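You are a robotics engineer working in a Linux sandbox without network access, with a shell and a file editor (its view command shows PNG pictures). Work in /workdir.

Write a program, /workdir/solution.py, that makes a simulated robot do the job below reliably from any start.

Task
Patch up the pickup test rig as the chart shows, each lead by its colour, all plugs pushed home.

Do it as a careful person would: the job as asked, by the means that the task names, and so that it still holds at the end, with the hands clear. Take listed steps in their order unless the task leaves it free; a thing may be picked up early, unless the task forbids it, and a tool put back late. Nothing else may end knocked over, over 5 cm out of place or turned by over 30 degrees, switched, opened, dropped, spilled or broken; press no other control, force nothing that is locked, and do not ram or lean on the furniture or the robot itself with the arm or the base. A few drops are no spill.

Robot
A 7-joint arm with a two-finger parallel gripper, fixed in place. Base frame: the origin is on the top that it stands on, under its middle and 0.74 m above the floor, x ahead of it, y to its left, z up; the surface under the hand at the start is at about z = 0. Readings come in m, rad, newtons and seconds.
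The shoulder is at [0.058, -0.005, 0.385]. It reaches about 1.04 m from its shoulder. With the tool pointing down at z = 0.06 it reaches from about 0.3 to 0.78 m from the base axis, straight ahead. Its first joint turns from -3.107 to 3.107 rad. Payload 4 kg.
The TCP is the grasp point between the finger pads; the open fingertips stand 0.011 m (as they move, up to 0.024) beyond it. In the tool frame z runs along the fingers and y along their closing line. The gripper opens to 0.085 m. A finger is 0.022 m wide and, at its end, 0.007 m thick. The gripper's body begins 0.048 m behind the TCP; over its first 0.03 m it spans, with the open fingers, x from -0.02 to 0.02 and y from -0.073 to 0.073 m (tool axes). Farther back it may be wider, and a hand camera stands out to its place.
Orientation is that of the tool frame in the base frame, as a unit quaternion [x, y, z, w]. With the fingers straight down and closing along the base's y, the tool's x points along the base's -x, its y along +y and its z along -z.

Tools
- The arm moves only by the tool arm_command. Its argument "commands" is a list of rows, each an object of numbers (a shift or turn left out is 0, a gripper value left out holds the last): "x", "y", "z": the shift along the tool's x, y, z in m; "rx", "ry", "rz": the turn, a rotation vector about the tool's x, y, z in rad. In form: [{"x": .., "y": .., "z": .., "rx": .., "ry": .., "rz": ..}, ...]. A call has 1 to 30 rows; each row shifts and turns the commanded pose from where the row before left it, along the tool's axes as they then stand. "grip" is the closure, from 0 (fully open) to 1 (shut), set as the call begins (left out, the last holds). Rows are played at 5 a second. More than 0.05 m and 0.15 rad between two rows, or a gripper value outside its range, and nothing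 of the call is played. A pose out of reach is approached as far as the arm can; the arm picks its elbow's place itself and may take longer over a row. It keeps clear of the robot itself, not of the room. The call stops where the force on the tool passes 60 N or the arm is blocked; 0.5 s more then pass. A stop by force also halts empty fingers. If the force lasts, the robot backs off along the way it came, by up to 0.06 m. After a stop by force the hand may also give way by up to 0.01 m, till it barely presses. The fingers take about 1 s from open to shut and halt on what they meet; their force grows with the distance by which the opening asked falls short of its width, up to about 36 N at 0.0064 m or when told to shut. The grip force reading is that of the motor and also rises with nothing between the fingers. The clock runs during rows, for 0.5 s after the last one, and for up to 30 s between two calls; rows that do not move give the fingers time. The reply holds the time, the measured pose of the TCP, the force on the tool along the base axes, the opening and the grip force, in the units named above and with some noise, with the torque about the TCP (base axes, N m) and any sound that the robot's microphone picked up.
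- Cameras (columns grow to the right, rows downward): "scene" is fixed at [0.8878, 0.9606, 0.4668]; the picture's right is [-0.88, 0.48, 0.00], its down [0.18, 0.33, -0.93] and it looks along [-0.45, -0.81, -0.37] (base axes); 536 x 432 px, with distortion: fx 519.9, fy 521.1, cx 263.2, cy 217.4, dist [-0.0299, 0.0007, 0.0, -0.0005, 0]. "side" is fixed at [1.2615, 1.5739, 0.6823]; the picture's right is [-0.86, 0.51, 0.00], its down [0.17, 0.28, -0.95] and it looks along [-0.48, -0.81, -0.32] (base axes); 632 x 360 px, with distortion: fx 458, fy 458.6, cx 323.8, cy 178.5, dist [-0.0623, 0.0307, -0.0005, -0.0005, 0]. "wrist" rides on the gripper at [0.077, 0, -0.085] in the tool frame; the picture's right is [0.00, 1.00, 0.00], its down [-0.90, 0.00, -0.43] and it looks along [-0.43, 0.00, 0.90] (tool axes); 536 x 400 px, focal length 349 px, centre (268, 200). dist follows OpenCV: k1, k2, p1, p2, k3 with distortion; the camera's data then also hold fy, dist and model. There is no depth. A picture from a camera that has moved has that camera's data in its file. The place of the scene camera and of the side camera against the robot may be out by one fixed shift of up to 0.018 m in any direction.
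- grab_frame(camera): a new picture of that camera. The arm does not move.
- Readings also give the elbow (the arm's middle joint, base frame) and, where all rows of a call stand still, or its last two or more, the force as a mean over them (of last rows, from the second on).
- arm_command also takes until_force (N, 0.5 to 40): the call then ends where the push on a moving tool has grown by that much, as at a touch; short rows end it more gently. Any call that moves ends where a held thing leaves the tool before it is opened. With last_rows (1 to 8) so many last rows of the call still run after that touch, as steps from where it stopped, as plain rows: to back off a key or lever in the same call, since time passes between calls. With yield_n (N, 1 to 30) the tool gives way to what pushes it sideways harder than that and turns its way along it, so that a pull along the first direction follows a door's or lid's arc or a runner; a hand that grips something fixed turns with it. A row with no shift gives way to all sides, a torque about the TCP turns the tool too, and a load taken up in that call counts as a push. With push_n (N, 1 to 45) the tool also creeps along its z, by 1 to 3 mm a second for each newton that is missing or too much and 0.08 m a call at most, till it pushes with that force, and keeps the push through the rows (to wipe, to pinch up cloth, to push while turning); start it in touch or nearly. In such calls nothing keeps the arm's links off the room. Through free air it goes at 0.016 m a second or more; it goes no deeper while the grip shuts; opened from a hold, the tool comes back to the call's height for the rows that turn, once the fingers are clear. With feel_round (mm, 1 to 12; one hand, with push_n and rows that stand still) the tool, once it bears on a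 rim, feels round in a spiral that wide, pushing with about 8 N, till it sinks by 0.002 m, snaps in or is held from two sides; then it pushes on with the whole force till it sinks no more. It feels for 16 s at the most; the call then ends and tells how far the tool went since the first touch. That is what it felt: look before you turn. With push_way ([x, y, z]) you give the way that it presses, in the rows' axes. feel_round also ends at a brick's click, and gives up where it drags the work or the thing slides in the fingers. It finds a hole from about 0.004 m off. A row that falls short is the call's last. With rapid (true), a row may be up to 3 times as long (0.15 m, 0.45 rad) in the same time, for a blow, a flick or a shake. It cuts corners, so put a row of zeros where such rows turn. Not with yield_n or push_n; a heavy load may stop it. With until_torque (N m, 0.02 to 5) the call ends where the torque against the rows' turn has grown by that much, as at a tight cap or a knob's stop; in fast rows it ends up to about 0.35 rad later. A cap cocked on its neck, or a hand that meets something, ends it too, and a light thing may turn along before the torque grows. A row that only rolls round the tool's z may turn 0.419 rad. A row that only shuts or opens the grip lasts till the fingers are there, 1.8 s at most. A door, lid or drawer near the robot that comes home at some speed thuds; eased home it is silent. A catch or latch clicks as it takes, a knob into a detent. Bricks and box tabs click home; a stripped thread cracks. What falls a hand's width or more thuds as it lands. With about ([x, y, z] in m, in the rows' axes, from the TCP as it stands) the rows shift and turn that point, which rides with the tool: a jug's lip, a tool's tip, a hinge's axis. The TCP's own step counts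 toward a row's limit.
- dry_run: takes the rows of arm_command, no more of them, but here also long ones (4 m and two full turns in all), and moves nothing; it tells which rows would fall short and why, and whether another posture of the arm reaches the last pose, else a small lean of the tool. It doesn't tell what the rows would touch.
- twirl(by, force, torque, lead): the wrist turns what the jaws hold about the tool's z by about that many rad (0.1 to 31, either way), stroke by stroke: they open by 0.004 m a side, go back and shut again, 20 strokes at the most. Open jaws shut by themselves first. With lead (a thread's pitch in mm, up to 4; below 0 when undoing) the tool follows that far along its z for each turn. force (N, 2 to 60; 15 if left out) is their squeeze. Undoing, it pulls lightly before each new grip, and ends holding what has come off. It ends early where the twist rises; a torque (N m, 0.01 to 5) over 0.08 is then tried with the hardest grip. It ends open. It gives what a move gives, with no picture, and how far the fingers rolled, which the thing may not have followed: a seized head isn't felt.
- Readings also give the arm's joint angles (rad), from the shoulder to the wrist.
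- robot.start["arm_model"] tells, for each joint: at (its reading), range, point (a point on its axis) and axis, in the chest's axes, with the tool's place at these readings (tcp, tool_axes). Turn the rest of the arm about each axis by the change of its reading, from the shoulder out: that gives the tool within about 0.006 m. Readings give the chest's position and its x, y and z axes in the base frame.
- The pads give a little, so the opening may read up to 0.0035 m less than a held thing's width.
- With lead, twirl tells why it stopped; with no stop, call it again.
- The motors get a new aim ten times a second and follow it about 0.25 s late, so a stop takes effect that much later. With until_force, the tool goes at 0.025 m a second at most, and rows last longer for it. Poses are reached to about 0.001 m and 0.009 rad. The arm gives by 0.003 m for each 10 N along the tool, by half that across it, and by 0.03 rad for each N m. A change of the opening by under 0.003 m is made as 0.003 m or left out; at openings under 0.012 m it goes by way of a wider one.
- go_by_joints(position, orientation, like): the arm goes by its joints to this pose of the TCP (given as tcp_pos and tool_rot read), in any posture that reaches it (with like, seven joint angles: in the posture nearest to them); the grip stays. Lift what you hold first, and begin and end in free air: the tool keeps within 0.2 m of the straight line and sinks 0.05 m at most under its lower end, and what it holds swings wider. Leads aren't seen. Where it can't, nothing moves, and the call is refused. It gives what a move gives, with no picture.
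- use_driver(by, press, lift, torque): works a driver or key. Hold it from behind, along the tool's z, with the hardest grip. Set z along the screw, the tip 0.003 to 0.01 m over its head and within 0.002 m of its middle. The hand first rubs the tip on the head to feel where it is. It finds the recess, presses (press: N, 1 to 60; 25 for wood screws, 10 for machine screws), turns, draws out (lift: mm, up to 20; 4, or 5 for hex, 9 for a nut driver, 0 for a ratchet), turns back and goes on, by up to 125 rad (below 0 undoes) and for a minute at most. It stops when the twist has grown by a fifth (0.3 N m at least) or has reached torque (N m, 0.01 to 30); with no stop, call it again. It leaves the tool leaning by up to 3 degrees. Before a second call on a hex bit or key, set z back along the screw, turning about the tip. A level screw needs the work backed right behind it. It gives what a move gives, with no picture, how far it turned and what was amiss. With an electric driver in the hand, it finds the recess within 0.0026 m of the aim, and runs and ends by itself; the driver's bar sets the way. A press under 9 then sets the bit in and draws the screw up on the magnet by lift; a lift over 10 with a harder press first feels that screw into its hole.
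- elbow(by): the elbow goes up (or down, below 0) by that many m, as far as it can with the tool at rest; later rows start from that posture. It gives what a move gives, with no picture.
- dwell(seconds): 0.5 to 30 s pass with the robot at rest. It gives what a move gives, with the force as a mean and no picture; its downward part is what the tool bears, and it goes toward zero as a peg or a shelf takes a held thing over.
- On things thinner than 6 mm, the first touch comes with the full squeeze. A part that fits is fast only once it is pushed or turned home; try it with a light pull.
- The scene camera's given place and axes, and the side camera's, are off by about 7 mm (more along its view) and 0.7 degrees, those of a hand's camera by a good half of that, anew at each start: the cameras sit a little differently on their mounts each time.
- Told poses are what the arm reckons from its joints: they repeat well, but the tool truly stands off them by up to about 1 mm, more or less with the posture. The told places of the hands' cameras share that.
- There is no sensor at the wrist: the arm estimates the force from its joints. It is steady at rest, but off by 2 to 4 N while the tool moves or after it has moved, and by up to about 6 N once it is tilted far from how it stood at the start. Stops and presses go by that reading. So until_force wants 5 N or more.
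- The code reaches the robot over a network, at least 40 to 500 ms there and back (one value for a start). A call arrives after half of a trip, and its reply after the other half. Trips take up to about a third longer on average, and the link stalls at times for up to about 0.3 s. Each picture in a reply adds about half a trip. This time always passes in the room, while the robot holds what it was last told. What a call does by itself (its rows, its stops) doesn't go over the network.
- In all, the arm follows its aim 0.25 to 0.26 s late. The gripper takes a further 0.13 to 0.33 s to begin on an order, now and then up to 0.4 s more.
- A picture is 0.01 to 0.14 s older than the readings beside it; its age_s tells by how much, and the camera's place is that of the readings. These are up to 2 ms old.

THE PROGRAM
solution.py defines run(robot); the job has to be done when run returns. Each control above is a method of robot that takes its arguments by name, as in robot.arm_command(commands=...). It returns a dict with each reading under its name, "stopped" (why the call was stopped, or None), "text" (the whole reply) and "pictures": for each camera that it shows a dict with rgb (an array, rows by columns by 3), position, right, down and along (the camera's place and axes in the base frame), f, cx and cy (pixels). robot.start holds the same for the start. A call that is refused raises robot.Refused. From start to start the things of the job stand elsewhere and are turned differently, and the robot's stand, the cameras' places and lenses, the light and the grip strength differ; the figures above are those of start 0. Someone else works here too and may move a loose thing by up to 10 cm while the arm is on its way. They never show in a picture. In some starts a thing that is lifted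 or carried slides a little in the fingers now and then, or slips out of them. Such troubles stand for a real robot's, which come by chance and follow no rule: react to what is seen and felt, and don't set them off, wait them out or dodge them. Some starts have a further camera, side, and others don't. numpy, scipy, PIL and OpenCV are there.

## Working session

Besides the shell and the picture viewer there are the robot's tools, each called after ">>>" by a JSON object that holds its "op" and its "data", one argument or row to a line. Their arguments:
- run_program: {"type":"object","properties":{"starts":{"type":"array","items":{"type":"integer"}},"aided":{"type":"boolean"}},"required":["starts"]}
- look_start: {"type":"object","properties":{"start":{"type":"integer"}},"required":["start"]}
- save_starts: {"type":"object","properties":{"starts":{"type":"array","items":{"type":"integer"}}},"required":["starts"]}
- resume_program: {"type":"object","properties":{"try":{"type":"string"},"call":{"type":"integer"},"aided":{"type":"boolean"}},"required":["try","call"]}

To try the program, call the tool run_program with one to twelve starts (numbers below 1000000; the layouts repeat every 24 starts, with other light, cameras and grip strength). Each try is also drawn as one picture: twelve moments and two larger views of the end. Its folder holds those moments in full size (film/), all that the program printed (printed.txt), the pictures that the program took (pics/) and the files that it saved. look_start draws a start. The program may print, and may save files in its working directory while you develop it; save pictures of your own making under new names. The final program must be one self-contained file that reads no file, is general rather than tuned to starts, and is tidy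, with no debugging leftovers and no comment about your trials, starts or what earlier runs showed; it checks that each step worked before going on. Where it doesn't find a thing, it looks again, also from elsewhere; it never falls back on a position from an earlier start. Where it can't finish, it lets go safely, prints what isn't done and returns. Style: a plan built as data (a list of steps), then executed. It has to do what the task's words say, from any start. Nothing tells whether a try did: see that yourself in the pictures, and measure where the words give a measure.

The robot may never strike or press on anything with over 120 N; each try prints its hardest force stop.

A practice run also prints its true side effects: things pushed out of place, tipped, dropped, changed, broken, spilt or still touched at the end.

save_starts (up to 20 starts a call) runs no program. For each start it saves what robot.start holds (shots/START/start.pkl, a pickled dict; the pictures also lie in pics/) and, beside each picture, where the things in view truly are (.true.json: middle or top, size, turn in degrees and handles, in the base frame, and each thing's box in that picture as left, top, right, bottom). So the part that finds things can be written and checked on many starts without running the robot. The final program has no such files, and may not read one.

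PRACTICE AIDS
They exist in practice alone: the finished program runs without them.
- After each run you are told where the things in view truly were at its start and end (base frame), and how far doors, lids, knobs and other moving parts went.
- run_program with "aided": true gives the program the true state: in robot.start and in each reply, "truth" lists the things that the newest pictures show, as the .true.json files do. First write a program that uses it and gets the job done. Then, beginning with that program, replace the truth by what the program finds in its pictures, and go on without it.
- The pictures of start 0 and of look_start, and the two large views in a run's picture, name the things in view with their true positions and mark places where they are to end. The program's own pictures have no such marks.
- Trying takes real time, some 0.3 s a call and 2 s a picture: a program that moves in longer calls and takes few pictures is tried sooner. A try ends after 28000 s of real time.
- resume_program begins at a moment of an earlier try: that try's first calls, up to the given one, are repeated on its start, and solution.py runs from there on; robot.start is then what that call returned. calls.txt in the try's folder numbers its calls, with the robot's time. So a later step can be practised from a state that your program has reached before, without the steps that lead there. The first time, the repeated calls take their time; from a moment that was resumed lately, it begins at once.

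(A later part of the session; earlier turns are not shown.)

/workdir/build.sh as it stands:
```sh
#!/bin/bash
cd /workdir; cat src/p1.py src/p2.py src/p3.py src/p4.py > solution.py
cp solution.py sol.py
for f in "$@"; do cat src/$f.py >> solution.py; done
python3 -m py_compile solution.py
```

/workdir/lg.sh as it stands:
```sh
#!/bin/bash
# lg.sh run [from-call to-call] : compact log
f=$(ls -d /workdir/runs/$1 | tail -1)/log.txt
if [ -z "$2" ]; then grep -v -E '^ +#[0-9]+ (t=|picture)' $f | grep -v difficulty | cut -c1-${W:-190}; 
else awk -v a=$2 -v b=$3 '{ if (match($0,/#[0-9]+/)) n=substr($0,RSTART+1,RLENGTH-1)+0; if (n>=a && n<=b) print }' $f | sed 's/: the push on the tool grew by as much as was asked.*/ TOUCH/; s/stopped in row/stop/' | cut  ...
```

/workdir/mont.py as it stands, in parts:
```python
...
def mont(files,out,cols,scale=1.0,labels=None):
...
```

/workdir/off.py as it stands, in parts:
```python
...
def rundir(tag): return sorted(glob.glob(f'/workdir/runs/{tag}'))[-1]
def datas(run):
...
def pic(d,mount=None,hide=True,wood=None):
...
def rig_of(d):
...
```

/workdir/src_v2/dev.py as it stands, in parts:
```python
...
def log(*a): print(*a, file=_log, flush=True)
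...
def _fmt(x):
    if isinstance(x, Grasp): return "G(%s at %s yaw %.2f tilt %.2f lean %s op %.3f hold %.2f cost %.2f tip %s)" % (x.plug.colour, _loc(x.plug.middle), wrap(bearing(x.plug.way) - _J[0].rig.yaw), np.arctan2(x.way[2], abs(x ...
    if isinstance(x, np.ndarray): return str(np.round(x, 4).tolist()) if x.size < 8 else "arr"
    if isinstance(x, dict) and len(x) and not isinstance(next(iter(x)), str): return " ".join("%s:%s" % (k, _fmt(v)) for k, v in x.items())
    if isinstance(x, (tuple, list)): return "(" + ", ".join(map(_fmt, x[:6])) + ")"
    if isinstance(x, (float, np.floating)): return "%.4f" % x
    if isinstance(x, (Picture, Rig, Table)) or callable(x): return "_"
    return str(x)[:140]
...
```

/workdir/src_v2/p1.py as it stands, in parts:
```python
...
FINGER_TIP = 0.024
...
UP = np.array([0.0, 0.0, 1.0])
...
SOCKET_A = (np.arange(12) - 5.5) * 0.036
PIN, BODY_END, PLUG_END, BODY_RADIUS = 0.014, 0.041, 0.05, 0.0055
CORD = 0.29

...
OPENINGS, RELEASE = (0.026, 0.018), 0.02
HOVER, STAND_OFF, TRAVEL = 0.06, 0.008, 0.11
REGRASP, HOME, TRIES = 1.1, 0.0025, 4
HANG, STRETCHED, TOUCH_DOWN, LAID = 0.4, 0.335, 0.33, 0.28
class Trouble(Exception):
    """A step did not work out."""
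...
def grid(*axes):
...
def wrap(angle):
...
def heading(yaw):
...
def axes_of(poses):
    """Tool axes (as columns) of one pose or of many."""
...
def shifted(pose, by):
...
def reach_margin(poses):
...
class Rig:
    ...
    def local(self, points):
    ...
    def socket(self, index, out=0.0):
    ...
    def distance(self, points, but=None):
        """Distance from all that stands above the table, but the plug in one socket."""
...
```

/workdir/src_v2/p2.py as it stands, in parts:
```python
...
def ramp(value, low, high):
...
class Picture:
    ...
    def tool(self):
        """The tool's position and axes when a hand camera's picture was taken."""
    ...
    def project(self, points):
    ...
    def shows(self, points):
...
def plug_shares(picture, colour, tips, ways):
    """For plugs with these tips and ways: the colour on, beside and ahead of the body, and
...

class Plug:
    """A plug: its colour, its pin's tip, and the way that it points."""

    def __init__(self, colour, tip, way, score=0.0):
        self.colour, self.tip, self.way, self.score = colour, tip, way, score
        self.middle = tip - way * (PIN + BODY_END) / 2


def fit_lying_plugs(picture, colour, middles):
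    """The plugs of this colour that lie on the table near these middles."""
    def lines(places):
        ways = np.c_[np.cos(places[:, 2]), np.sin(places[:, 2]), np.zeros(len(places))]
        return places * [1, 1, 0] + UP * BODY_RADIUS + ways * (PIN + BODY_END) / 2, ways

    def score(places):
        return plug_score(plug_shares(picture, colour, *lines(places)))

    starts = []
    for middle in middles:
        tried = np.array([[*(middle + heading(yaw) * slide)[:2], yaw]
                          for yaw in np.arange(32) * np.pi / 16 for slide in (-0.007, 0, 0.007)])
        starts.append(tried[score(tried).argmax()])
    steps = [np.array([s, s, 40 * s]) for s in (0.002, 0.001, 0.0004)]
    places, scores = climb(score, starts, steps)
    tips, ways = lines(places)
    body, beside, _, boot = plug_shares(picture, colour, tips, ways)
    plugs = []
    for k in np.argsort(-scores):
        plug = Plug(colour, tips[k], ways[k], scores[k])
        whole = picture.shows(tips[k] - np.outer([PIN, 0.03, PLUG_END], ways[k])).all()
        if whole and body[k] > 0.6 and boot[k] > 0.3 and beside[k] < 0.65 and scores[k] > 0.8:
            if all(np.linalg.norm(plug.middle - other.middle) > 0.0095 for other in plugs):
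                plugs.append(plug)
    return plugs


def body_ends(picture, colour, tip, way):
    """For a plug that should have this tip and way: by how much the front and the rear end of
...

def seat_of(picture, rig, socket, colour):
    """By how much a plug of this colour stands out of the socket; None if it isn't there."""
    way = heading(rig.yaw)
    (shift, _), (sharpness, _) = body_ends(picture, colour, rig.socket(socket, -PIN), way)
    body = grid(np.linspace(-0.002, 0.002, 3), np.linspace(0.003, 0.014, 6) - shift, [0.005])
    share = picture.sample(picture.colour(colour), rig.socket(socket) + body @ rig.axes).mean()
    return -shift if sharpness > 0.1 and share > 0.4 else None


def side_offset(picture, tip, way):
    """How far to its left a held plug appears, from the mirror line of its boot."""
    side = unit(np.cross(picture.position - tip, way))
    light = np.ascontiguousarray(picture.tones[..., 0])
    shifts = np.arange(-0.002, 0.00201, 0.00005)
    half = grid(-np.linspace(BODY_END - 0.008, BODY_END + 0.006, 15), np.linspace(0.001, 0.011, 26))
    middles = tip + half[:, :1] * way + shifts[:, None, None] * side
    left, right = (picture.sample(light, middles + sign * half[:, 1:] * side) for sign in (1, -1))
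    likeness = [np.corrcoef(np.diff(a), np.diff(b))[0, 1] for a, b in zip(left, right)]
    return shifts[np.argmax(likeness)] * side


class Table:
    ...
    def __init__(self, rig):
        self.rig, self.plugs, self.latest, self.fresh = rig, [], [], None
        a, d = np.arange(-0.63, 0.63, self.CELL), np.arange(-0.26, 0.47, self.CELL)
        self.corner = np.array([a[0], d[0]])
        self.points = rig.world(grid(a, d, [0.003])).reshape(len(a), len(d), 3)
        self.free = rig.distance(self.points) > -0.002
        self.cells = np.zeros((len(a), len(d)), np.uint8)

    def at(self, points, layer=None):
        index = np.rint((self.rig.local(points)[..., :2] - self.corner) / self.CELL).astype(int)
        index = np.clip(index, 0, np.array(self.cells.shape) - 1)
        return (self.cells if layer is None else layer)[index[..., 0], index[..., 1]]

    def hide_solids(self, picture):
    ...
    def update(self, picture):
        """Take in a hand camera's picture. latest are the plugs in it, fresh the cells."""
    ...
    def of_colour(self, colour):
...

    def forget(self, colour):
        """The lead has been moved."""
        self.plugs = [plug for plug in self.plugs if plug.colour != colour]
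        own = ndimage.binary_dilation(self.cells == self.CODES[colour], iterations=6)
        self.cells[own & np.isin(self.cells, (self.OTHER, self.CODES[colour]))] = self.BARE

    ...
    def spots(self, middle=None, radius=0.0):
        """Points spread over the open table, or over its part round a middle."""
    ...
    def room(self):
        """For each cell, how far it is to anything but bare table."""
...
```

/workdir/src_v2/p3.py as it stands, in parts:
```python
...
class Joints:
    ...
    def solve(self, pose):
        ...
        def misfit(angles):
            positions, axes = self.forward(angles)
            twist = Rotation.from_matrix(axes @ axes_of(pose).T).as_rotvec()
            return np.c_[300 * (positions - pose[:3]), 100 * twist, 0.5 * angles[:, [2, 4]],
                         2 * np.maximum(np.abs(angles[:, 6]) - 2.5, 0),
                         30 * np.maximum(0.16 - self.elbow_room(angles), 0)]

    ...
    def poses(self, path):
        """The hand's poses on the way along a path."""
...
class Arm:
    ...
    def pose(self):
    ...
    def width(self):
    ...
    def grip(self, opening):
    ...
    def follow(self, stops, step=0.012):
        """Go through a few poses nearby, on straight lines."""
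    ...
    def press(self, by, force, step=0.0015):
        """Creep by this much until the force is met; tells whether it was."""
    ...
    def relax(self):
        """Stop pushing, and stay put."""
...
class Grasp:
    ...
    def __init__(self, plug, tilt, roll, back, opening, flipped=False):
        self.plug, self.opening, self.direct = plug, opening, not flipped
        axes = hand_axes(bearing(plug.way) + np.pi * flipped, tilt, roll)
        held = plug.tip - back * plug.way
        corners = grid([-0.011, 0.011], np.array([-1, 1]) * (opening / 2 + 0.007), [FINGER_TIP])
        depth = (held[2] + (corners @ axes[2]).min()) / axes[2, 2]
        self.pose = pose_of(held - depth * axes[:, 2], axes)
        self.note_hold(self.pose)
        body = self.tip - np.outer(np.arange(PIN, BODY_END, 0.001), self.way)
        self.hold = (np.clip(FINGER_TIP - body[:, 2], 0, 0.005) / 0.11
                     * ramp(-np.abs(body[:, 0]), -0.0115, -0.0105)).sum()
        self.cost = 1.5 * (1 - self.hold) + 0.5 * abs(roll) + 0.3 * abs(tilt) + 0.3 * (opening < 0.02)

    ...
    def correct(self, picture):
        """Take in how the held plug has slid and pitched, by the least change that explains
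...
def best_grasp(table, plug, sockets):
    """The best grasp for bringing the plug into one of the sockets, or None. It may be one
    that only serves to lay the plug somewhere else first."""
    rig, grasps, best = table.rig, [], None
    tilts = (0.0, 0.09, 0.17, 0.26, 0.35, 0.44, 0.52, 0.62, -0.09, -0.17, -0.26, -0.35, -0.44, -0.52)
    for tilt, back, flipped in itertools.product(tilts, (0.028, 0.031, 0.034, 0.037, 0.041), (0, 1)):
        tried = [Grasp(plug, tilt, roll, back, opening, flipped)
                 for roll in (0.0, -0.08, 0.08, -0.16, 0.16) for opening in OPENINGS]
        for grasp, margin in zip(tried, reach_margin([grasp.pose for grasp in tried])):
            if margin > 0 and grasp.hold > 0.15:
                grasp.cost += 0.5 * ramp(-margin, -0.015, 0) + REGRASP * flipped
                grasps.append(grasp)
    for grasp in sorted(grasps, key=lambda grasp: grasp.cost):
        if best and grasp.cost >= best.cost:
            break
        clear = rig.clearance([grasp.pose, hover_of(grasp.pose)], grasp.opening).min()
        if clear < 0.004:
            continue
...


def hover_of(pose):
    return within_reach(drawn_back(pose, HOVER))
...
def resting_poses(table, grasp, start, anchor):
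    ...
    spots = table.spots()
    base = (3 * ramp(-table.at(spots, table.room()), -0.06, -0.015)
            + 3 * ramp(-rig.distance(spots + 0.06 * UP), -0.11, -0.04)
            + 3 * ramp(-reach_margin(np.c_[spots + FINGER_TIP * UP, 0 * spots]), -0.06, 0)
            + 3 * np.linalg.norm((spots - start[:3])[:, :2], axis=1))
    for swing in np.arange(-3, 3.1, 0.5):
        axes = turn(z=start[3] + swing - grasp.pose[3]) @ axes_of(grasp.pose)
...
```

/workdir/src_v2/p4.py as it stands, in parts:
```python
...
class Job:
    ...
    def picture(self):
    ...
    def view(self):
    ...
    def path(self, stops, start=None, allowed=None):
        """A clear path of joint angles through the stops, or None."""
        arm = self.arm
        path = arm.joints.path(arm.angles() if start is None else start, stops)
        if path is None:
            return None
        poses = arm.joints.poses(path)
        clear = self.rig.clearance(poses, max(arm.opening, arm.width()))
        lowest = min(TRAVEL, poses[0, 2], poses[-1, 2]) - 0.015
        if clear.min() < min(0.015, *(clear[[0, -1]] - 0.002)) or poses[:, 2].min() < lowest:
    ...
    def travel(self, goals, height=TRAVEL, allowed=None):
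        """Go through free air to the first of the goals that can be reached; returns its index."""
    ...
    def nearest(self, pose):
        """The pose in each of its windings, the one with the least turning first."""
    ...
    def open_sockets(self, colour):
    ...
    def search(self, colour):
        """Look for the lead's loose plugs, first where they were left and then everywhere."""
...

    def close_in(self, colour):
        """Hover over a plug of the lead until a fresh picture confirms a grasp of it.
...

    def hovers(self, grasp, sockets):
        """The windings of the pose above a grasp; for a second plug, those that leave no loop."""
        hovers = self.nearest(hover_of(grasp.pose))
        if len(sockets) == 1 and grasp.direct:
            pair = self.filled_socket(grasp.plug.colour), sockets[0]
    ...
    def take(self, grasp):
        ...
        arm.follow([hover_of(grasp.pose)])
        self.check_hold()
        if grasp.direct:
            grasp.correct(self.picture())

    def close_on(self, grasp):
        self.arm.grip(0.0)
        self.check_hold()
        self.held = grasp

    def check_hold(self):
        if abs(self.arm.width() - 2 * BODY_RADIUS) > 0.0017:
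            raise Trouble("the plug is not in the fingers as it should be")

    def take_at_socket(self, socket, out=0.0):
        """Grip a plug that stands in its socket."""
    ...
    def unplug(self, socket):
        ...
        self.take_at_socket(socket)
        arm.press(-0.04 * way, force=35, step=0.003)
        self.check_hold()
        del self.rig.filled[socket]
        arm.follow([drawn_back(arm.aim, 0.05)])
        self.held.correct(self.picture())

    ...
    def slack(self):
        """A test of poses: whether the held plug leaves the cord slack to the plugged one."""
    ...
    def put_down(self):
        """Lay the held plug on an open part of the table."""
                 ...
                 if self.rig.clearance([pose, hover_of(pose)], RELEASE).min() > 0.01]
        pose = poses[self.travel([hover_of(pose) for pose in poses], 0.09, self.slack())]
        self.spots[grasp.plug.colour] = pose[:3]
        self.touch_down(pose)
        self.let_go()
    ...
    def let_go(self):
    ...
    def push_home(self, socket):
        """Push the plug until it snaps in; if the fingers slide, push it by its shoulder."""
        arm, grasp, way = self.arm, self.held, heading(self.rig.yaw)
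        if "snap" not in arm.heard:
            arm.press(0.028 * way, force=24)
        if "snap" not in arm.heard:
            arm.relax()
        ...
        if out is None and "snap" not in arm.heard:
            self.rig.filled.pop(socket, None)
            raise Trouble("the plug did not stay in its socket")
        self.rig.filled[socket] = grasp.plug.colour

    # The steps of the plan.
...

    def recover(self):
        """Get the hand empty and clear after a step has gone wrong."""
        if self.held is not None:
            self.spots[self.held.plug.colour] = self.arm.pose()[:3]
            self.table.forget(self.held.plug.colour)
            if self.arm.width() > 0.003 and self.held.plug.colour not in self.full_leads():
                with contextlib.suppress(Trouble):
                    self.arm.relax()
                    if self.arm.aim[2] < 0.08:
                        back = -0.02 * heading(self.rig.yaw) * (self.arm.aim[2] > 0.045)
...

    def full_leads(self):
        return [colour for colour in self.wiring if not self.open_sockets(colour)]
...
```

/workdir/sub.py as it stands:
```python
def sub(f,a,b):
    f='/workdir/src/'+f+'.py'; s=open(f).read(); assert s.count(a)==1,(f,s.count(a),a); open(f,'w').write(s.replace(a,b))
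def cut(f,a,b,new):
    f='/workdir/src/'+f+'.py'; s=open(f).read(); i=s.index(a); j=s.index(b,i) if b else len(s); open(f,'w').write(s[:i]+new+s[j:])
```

View /workdir/runs/013_start18/film.png

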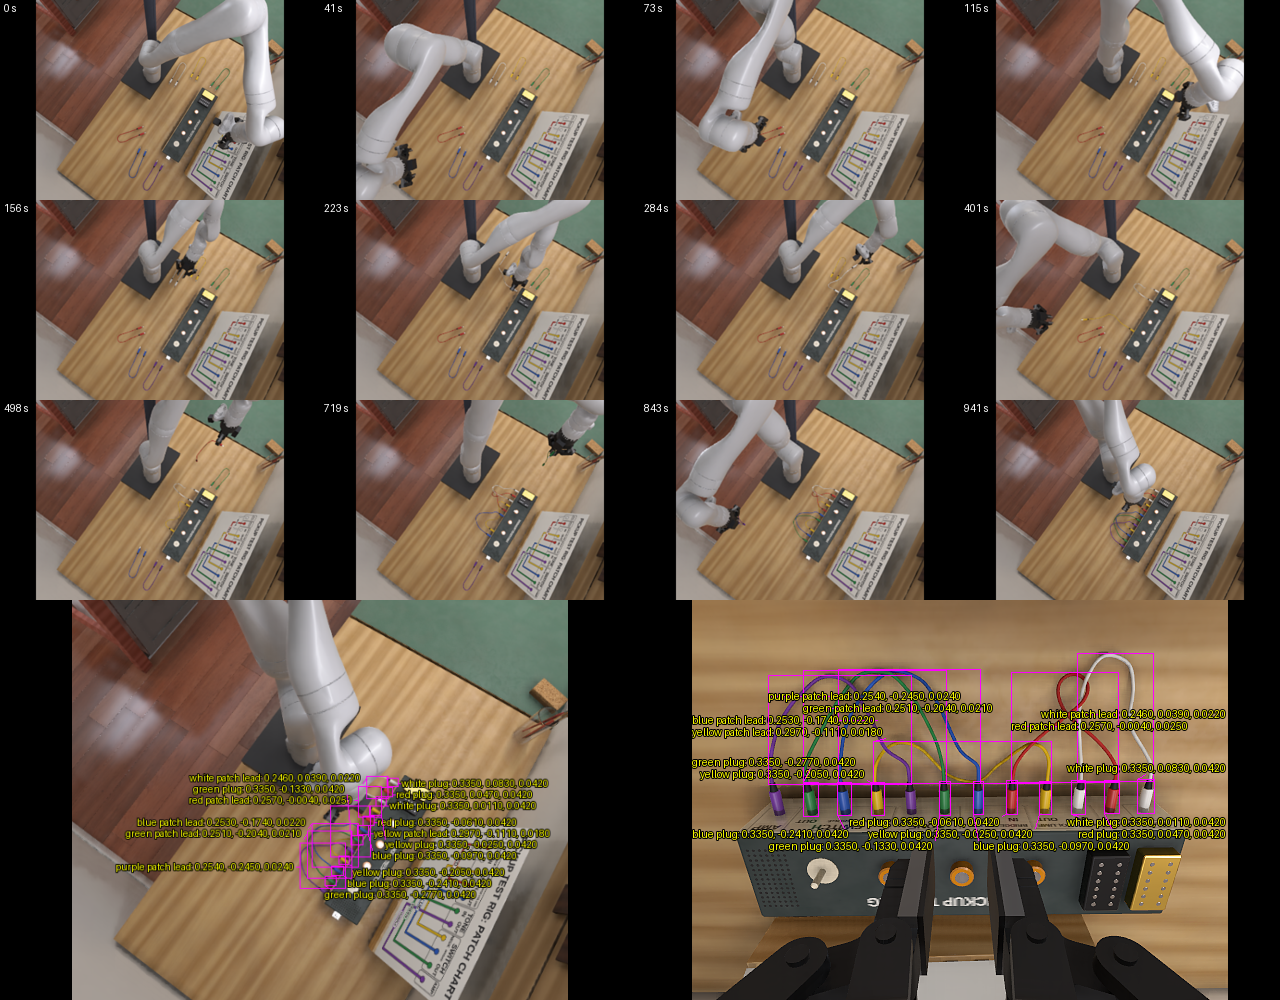

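```bash
cd /workdir && cat > brief.sh <<'E'
#!/bin/bash
# only the unusual lines of the logs
for r in "$@"; do for d in /workdir/runs/$r; do echo "== $(basename $d) $(grep -o ' t=[0-9]*' $d/log.txt | tail -1) $(tail -1 $d/log.txt | cut -c1-40)"; python3 /workdir/brief.py $d/log.txt; done; done
E
chmod +x brief.sh; cat > brief.py <<'E'
import sys,re
n=0;step='';pins=0;presses=0;out=[]
def say(s): print('  #%d %s: %s'%(n,step,s[:170]))
inpush=False;views=0
for l in open(sys.argv[1]):
    s=l.strip()
    m=re.match(r'#(\d+)',s)
    if m: n=int(m.group(1))
    if l.startswith('> '): step=s[2:].replace('plug_in ','') if 'recover' not in s else step
    if s.startswith('> insert'): pins=0
    if s.startswith('> close_in'): views=0
    if 'picture' in s and "'scan'" in s and 'survey' not in s: views+=1
    if s.startswith('= search') and views>2: say('search took %d views'%views)
    if s.startswith('= pin_at'):
        pins+=1
        if pins>1 or float(s.split(',')[1])>-0.004: say(s)
    if s.startswith('> push_home'): inpush=True;presses=0
    if inpush and 'picture' in s and s.count('push_home') and not sawlet: say('SHOULDER PUSH')
    sawlet = s.startswith('> let_go') or (sawlet if 'sawlet' in dir() and not s.startswith('> push_home') else False)
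    if s.startswith('= seat_of'):
        inpush=False; v=s.split()[-1]
        if v=='None' or abs(float(v))>0.0024: say(s)
    if l.startswith('!') or 'REFUSED' in s or 'INDIRECT' in s and s.startswith('=') or 'Error' in s or s.startswith(('> unplug','> take_at','> put_down')): say(s)
    if s.startswith('= close_in') and 'INDIRECT' not in s and float(re.search(r'cost ([\d.]+)',s).group(1))>1.3: say(s)
    if s.startswith('= touch_down') and float(s.split()[-1])>0.002: say('touch gap '+s.split()[-1])
    if s.startswith('= correct'):
        d=[float(x) for x in re.search(r'd=\[(.*?)\]',s).group(1).split()]
        if abs(d[0])>2.5 or abs(d[2])>2.5 or abs(d[1])>1.9: say(s)
    if s.startswith('= read_chart') and ('None' in s or s.count('[0, 2]')!=1): say(s)
    if m and 'stop' in s and 'force on the tool chan' not in s and 'as much' not in s: say(s[s.index('stop'):])
E
./brief.sh '013*'; W=200 ./lg.sh 013_start18 | tail -42 | grep -v seat_of; python3 - <<'E'
from off import *
ims=[];lb=[]
for run in ['013_start18','013_start0']:
    D=datas(rundir(run))
    for k,d in D.items():
        if d['by'][0] in('push_home','seats'):
            p=pic(d,hide=False); rig=rig_of(d)
            for s in (0,2):
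                if abs(rig.local(p.position)[0]-S.SOCKET_A[s])<(0.012 if d['by'][0]=='push_home' else 0.07):
                    x,y=p.project(rig.socket(s,0.012)).astype(int); ims.append(cv2.imread(d['file'])[y-40:y+40,x-25:x+25]); lb.append(k)
mont(ims,'tmp/m.png',8,3.2,lb)
E
```

```text
== 013_start0  t=761 END real 1325
  #90 (white, 1): = seat_of (_, _, 0, white) -0.0062
  #111 (white, 2): = seat_of (_, _, 2, white) -0.0054
  #260 (green, 1): = close_in  G(green at [-0.3283, -0.041, 0.0055] yaw -1.70 tilt -0.26 lean [ 0.16 -0.21] op 0.026 hold 0.56 cost 1.83 tip [-0.0271  0.      0.014 ]) INDIRECT
  #264 (green, 1): > put_down ()
  #318 inspect (): = seat_of (_, _, 0, white) 0.0066
  #318 inspect (): = seat_of (_, _, 2, white) -0.0044
  #320 inspect (): = seat_of (_, _, 0, white) -0.0067
  #320 inspect (): = seat_of (_, _, 2, white) -0.0040
== 013_start18  t=941 END real 1517
  #18 survey (): #18 REFUSED go_by_joints it found no way there; nothing moved [ 0.236 -0.107  0.375] [-1.19 -0.26 -0.55  2.14 -0.07  1.2  -1.32]
  #34 (white, 1): search took 3 views
  #34 (white, 1): ! plug_in no plug of the lead lies where it can be taken
  #40 (white, 1): ! plug_in no plug of the lead lies where it can be taken
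  #47 (white, 1): ! plug_in no plug of the lead lies where it can be taken
  #58 (white, 1): = close_in  G(white at [-0.1806, 0.151, 0.0055] yaw -1.55 tilt 0.44 lean [-0.44  0.06] op 0.026 hold 0.20 cost 2.95 tip [-0.0253  0.      0.0368]) INDIRECT
  #62 (white, 1): > put_down ()
  #74 (white, 1): = close_in  G(white at [-0.4298, 0.1815, 0.0055] yaw -1.57 tilt 0.00 lean [ 0. -0.] op 0.026 hold 0.70 cost 2.22 tip [-0.037   0.      0.0185])
  #95 (white, 1): = seat_of (_, _, 0, white) 0.0057
  #101 (white, 2): = close_in  G(white at [-0.4065, 0.196, 0.0055] yaw 1.53 tilt 0.00 lean [ 0. -0.] op 0.026 hold 1.00 cost 1.10 tip [0.028  0.     0.0185]) INDIRECT
  #105 (white, 2): > put_down ()
  #134 (white, 2): = seat_of (_, _, 2, white) -0.0053
  #394 inspect (): = seat_of (_, _, 0, white) 0.0062
  #394 inspect (): = seat_of (_, _, 2, white) -0.0056
  #396 inspect (): = seat_of (_, _, 0, white) -0.0085
  #396 inspect (): = seat_of (_, _, 2, white) -0.0058
  = pin_at (11) [-0.0001, -0.005, 0.0006]
 > push_home (11)
  > let_go ()
> plug_in (purple, 2)
 > close_in (purple)
  > search (purple)
  = search  True
 = close_in  G(purple at [0.3391, 0.263, 0.0055] yaw -2.33 tilt 0.00 lean [ 0. -0.] op 0.026 hold 0.84 cost 0.37 tip [-0.034   0.      0.0185])
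 > take (G(purple at [0.3391, 0.263, 0.0055] yaw -2.33 tilt 0.00 lean [ 0. -0.] op 0.026 hold 0.84 cost 0.37 tip [-0.034   0.      0.0185]))
  = touch_down ([0.0885, -0.4508, 0.024, -2.3322, 0.0, -0.0]) -0.0002
  = correct d=[ 1.2 -0.6  0.7] tip=[-32.5  -0.6  19. ] tilt -0.001 -> 0.012
 > swing_to_socket (7)
 = swing_to_socket  (7, [0.3135, -0.1692, 0.0606, -6.2805, 0.0, -0.0124])
 > insert (7, [0.3135, -0.1692, 0.0606, -6.2805, 0.0, -0.0124])
  = correct d=[ 0.  -0.  -0.4] tip=[-32.5  -0.6  18.6] tilt 0.012 -> 0.001
  = pin_at (7) [-0.0002, -0.0076, 0.0001]
 > push_home (7)
  > let_go ()
> inspect ()
 = seats ((0, 1, 2, 3)) 0:-0.0085 1:0.0003 2:-0.0058 3:0.0004
 = seats ((4, 5, 6, 7)) 4:0.0006 5:0.0006 6:0.0008 7:0.0005
 = seats ((8, 9, 10, 11)) 8:0.0007 9:0.0008 10:0.0009 11:0.0007
> retire ()
END real 1517
```

View /workdir/tmp/m.png

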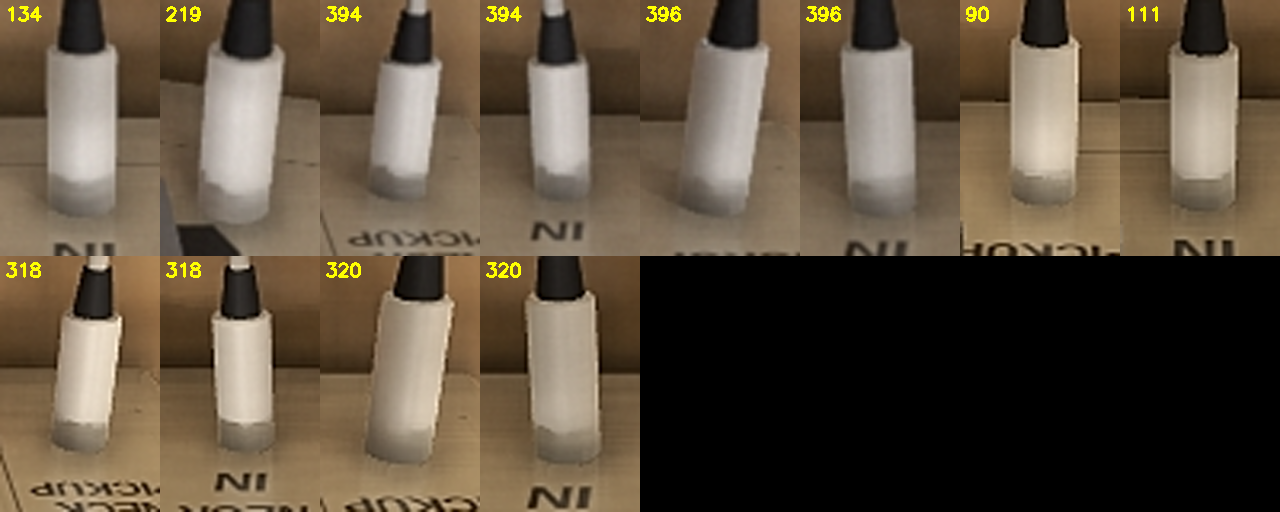

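```bash
cd /workdir && python3 - <<'E'
from sub import *
cut('p2','def seat_of(','def side_offset(','''def seat_of(picture, rig, socket, colour):
    """By how much a plug of this colour stands out of the socket; None if it isn't there."""
    skews, outs = grid(np.arange(-0.3, 0.31, 0.02), np.arange(0, 0.0125, 0.001)).T
    ways = np.c_[np.cos(rig.yaw + skews), np.sin(rig.yaw + skews), 0 * skews]
    tips = rig.socket(socket) + ways * (PIN - outs)[:, None]
    shares = plug_shares(picture, colour, tips, ways)
    best = (shares[0] - 0.35 * shares[1] + 0.6 * shares[3]).argmax()
    if shares[0, best] < 0.4 or shares[3, best] < 0.25:
        return None
    (_, shift), _ = body_ends(picture, colour, tips[best], ways[best])
    return outs[best] - shift


''')
cut('p2','class Plug:','def fit_lying_plugs','''class Plug:
    """A plug: its colour, its pin's tip, and the way that it points. A piece of cord that is
    to be gripped counts as a thin plug."""

    def __init__(self, colour, tip, way, radius=BODY_RADIUS):
        self.colour, self.tip, self.way, self.radius = colour, tip, way, radius
        self.middle = tip - way * (PIN + BODY_END) / 2


''')
sub('p2','plug = Plug(colour, tips[k], ways[k], scores[k])','plug = Plug(colour, tips[k], ways[k])')
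sub('p2','''    def forget(self, colour):''','''    def cord_pieces(self, colour):
        """The straight pieces of a lead's cord."""
        points, pieces = self.points[self.cells == self.CODES[colour]], []
        for middle in points[::10]:
            near = points[np.linalg.norm(points - middle, axis=1) < 0.018]
            if len(near) > 25:
                spread, ways = np.linalg.eigh(np.cov(near.T))
                if spread[1] < 0.0022 ** 2 and spread[2] > 0.009 ** 2:
                    tip = near.mean(0) + ways[:, 2] * (PIN + BODY_END) / 2
                    pieces.append(Plug(colour, tip, ways[:, 2], CORD_RADIUS))
        return pieces

    def forget(self, colour):''')
sub('p1','CORD = 0.29','CORD, CORD_RADIUS = 0.29, 0.002')
sub('p1','REGRASP, HOME, TRIES = 1.1','REGRASP, HOME, TRIES = 1.4')
sub('p3','self.plug, self.opening, self.direct = plug, opening, not flipped','''self.plug, self.opening = plug, opening
        self.direct = plug.radius == BODY_RADIUS and not flipped''')
sub('p3','+ REGRASP * flipped','+ REGRASP * (not grasp.direct)')
sub('p3','0.16 - self.elbow_room','0.18 - self.elbow_room')
sub('p3','''def hover_of(pose):''','''def awkwardness(rig, spots):
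    """How hard it is for the hand to come down at these spots of the table, from 0 to 2."""
    upright = np.c_[spots * [1, 1, 0] + FINGER_TIP * UP, 0 * spots]
    return (ramp(-rig.distance(spots + 0.06 * UP), -0.11, -0.04)
            + ramp(-reach_margin(upright), -0.06, 0))


def hover_of(pose):''')
sub('p3','''    base = (3 * ramp(-table.at(spots, table.room()), -0.06, -0.015)
            + 3 * ramp(-rig.distance(spots + 0.06 * UP), -0.11, -0.04)
            + 3 * ramp(-reach_margin(np.c_[spots + FINGER_TIP * UP, 0 * spots]), -0.06, 0)
            + 3 * np.linalg.norm((spots - start[:3])[:, :2], axis=1))
''','''    moved = np.linalg.norm((spots - start[:3])[:, :2], axis=1)
    wanted = 0.25 if grasp.plug.radius == CORD_RADIUS else 0.0
    base = 3 * (ramp(-table.at(spots, table.room()), -0.06, -0.015) + awkwardness(rig, spots)
                + np.abs(moved - wanted))
''')
cut('p4','    def close_in(self','    def hovers(self','''    def choose_grasp(self, colour):
        """The best grasp of what is known of the lead, or None. A loose lead whose plugs lie
        badly is taken by its cord."""
        def best_of(plugs):
            grasps = list(filter(None, (best_grasp(table, plug, sockets) for plug in plugs)))
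            for grasp in grasps:
                gaps = [np.linalg.norm(grasp.plug.middle - spot) for spot in self.failures]
                grasp.cost += sum(gap < 0.015 for gap in gaps) - 0.4 * self.is_below(grasp.plug)
            return sorted(grasps, key=lambda grasp: grasp.cost)[:1]

        def handiness(piece):
            return (awkwardness(self.rig, piece.middle[None])[0] - 0.3 * self.is_below(piece)
                    + np.linalg.norm((piece.middle - self.arm.aim[:3])[:2]))

        table, sockets = self.table, self.open_sockets(colour)
        grasps = best_of(table.of_colour(colour))
        if len(sockets) == 2 and not (grasps and grasps[0].cost < 2.6):
            grasps += best_of(sorted(table.cord_pieces(colour), key=handiness)[:12:3])
        grasp = min(grasps, key=lambda grasp: grasp.cost, default=None)
        return grasp if grasp and (len(sockets) == 2 or grasp.cost < 3.5) else None

    def is_below(self, plug):
        """Did the last picture show it, from close by?"""
        fresh = plug in self.table.latest or self.table.at(plug.middle, self.table.fresh)
        return bool(fresh and np.linalg.norm(plug.middle - self.arm.aim[:3]) < 0.12)

    def close_in(self, colour):
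        """Hover over a plug of the lead until a fresh picture confirms a grasp of it.
        Returns the grasp, or None if nothing of the lead lies so that it can be taken."""
        arm, lost = self.arm, False
        self.table.outdate()
        for _ in range(7):
            if not (lost or self.table.of_colour(colour)):
                lost = not self.search(colour)
            grasp = self.choose_grasp(colour)
            if grasp is None:
                break
            self.spots[colour], hovers = grasp.plug.middle, self.hovers(grasp)
            off = min((hover - arm.aim for hover in hovers), key=lambda off: abs(off[3]))
            if self.is_below(grasp.plug) and np.linalg.norm(off[:3]) < 0.025 and np.linalg.norm(off[3:]) < 0.35:
                grasp.pose[3] = arm.aim[3] + wrap(grasp.pose[3] - arm.aim[3])
                return grasp
            arm.grip(OPENINGS[0])
            self.travel(hovers)
            self.table.update(self.view())
        return None

''')
sub('p4','''    def hovers(self, grasp, sockets):''','''    def hovers(self, grasp):''')
sub('p4','''        hovers = self.nearest(hover_of(grasp.pose))
''','''        hovers, sockets = self.nearest(hover_of(grasp.pose)), self.open_sockets(grasp.plug.colour)
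''')
sub('p2','''        self.rig, self.plugs, self.latest, self.fresh = rig, [], [], None
''','''        self.rig, self.plugs = rig, []
''')
sub('p2','''        self.cells = np.zeros((len(a), len(d)), np.uint8)
''','''        self.cells = np.zeros((len(a), len(d)), np.uint8)
        self.outdate()

    def outdate(self):
        """Nothing counts as just seen any more."""
        self.latest, self.fresh = [], np.zeros(self.cells.shape, bool)
''')
cut('p4','    def close_on(self','    def take_at_socket','''    def close_on(self, grasp):
        self.arm.grip(0.0)
        self.check_hold(grasp)
        self.held = grasp

    def check_hold(self, grasp=None):
        if abs(self.arm.width() - 2 * (grasp or self.held).plug.radius) > 0.0018:
            raise Trouble("the plug is not in the fingers as it should be")

''')
sub('p4','''        arm.press(-0.04 * way, force=35, step=0.003)
        self.check_hold()
''','''        if arm.press(-0.04 * way, force=35, step=0.003):
            self.held = None
            raise Trouble("the plug does not come out")
        self.check_hold()
''')
sub('p4','''        arm, grasp, way = self.arm, self.held, heading(self.rig.yaw)
        if "snap" not in arm.heard:
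''','''        arm, grasp, way = self.arm, self.held, heading(self.rig.yaw)
        self.rig.filled[socket], self.held = grasp.plug.colour, None
        if "snap" not in arm.heard:
''')
sub('p4','''            self.check_hold()
            grasp.correct(self.picture())
            shoulder = grasp.tip - BODY_END * grasp.way
            self.held = None
            arm.grip(0.0155)
            arm.follow([shifted(arm.aim, axes_of(arm.aim) @ ((shoulder - [-0.012, 0, 0.015]) * [1, 0, 1]))])
''','''            self.check_hold(grasp)
            grasp.correct(self.picture())
            behind = (grasp.tip - BODY_END * grasp.way - [-0.012, 0, 0.015]) * [1, 0, 1]
            arm.grip(0.0155)
            arm.follow([shifted(arm.aim, axes_of(arm.aim) @ behind)])
''')
sub('p4','''            self.rig.filled.pop(socket, None)
            raise Trouble("the plug did not stay in its socket")
        self.rig.filled[socket] = grasp.plug.colour
''','''            del self.rig.filled[socket]
            raise Trouble("the plug did not stay in its socket")
''')
cut('p4','    def recover(self','    def full_leads','''    def recover(self):
        """Get the hand empty and clear after a step has gone wrong."""
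        if self.held is not None and self.arm.width() > CORD_RADIUS:
            with contextlib.suppress(Trouble):
                return self.put_down()
        with contextlib.suppress(Trouble):
            self.let_go()

''')
sub('p4','''        pose = poses[self.travel([hover_of(pose) for pose in poses], 0.09, self.slack())]
        self.spots[grasp.plug.colour] = pose[:3]
''','''        pose = poses[self.travel([hover_of(pose) for pose in poses], 0.09, self.slack())]
''')
sub('p4','''        arm = self.arm
        arm.relax()
        arm.grip(max(RELEASE, arm.opening))
        self.held = None
''','''        arm = self.arm
        if self.held is not None:
            self.table.forget(self.held.plug.colour)
            self.spots[self.held.plug.colour], self.held = arm.aim[:3], None
        arm.relax()
        arm.grip(max(RELEASE, arm.opening))
''')
sub('dev','''" INDIRECT")''','''" INDIRECT") + (" CORD" if x.plug.radius < 0.004 else "")''')
E
sed -i "s/        cv2.putText(im,'%.2f'%g.score.*//" off.py
./build.sh dev; cat > t3.py <<'E'
from off import *
import sys
for run in sys.argv[1:]:
    D=datas(rundir(run)); o=[]
    for k,d in D.items():
        if d['by'][0] in ('push_home','seats') or (d['by'][0]=='insert' and d['held'] is None):
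            p=pic(d,hide=False); rig=rig_of(d); a=rig.local(p.position)[0]
            chart='WRWYRBGPYBGP'; names={c[0].upper():c for c in S.HUES}
            socks=[s for s in range(12) if abs(a-S.SOCKET_A[s])<0.07] if d['by'][0]=='seats' else [np.abs(rig.local(p.tool()[0])[0]-S.SOCKET_A).argmin()]
            o.append(d['by'][0][0]+' '+','.join('%d:%s'%(s,'None' if (v:=S.seat_of(p,rig,s,names[chart[s]])) is None else '%.1f'%(v*1e3)) for s in socks))
    print(run,' | '.join(o))
    # empty sockets must give None
    bad=[]
    for k,d in D.items():
        if d['by'][0] in ('push_home','measure_rig') and d['rig']:
            p=pic(d,hide=True); rig=rig_of(d)
            for s in range(12):
                if s not in rig.filled and p.shows(rig.socket(s,0.02)) and abs(rig.local(p.tool()[0])[0]-S.SOCKET_A[s])>0.02:
                    v=S.seat_of(p,rig,s,names[chart[s]]) 
                    if v is not None: bad.append((k,s,round(v,4)))
    print('  false',bad)
E
python3 t3.py 010_start0 010_start12 010_start18 013_start0 013_start18
```

```text
010_start0 i 5:0.0 | i 9:3.9 | i 7:0.1 | i 3:0.4 | i 8:-0.2 | i 1:5.4
  false []
010_start12 i 1:6.4 | i 4:0.8 | i 5:0.8 | i 9:-0.3
  false []
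010_start18 i 8:0.4 | i 10:0.5 | i 9:0.5
  false []
013_start0 p 3:0.9 | p 8:-0.4 | p 0:0.6 | p 2:0.1 | p 1:1.1 | p 4:0.7 | p 5:0.1 | p 9:-0.4 | p 7:-0.3 | p 11:-0.4 | p 6:0.4 | p 10:-0.7 | s 0:0.1,1:0.8,2:0.2,3:1.0 | s 0:0.4,1:1.1,2:0.5,3:1.1 | s 4:0.4,5:-0.2,6:0.1,7:0.2 | s 8:-0.7,9:-1.0,10:-1.0,11:-1.1
  false []
013_start18 p 0:-0.5 | p 2:-0.7 | p 8:0.6 | p 3:0.2 | p 0:-0.9 | p 4:0.4 | p 9:0.8 | p 5:0.4 | p 10:0.7 | p 6:0.2 | p 11:1.0 | p 7:0.5 | s 0:-0.5,1:0.1,2:-0.7,3:-0.2 | s 0:-0.4,1:-0.1,2:-0.6,3:-0.3 | s 4:0.3,5:0.3,6:0.1,7:0.0 | s 8:0.3,9:0.1,10:0.1,11:0.1
  false [(219, 1, np.float64(-0.0004))]
```

```bash
cd /workdir && wc -l src/*.py && cat build.sh
```

```text
   72 src/dev.py
  257 src/p1.py
  553 src/p2.py
  420 src/p3.py
  509 src/p4.py
   15 src/x1.py
   17 src/x2.py
 1843 total
#!/bin/bash
cd /workdir; cat src/p1.py src/p2.py src/p3.py src/p4.py > solution.py
cp solution.py sol.py
for f in "$@"; do cat src/$f.py >> solution.py; done
python3 -m py_compile solution.py
```

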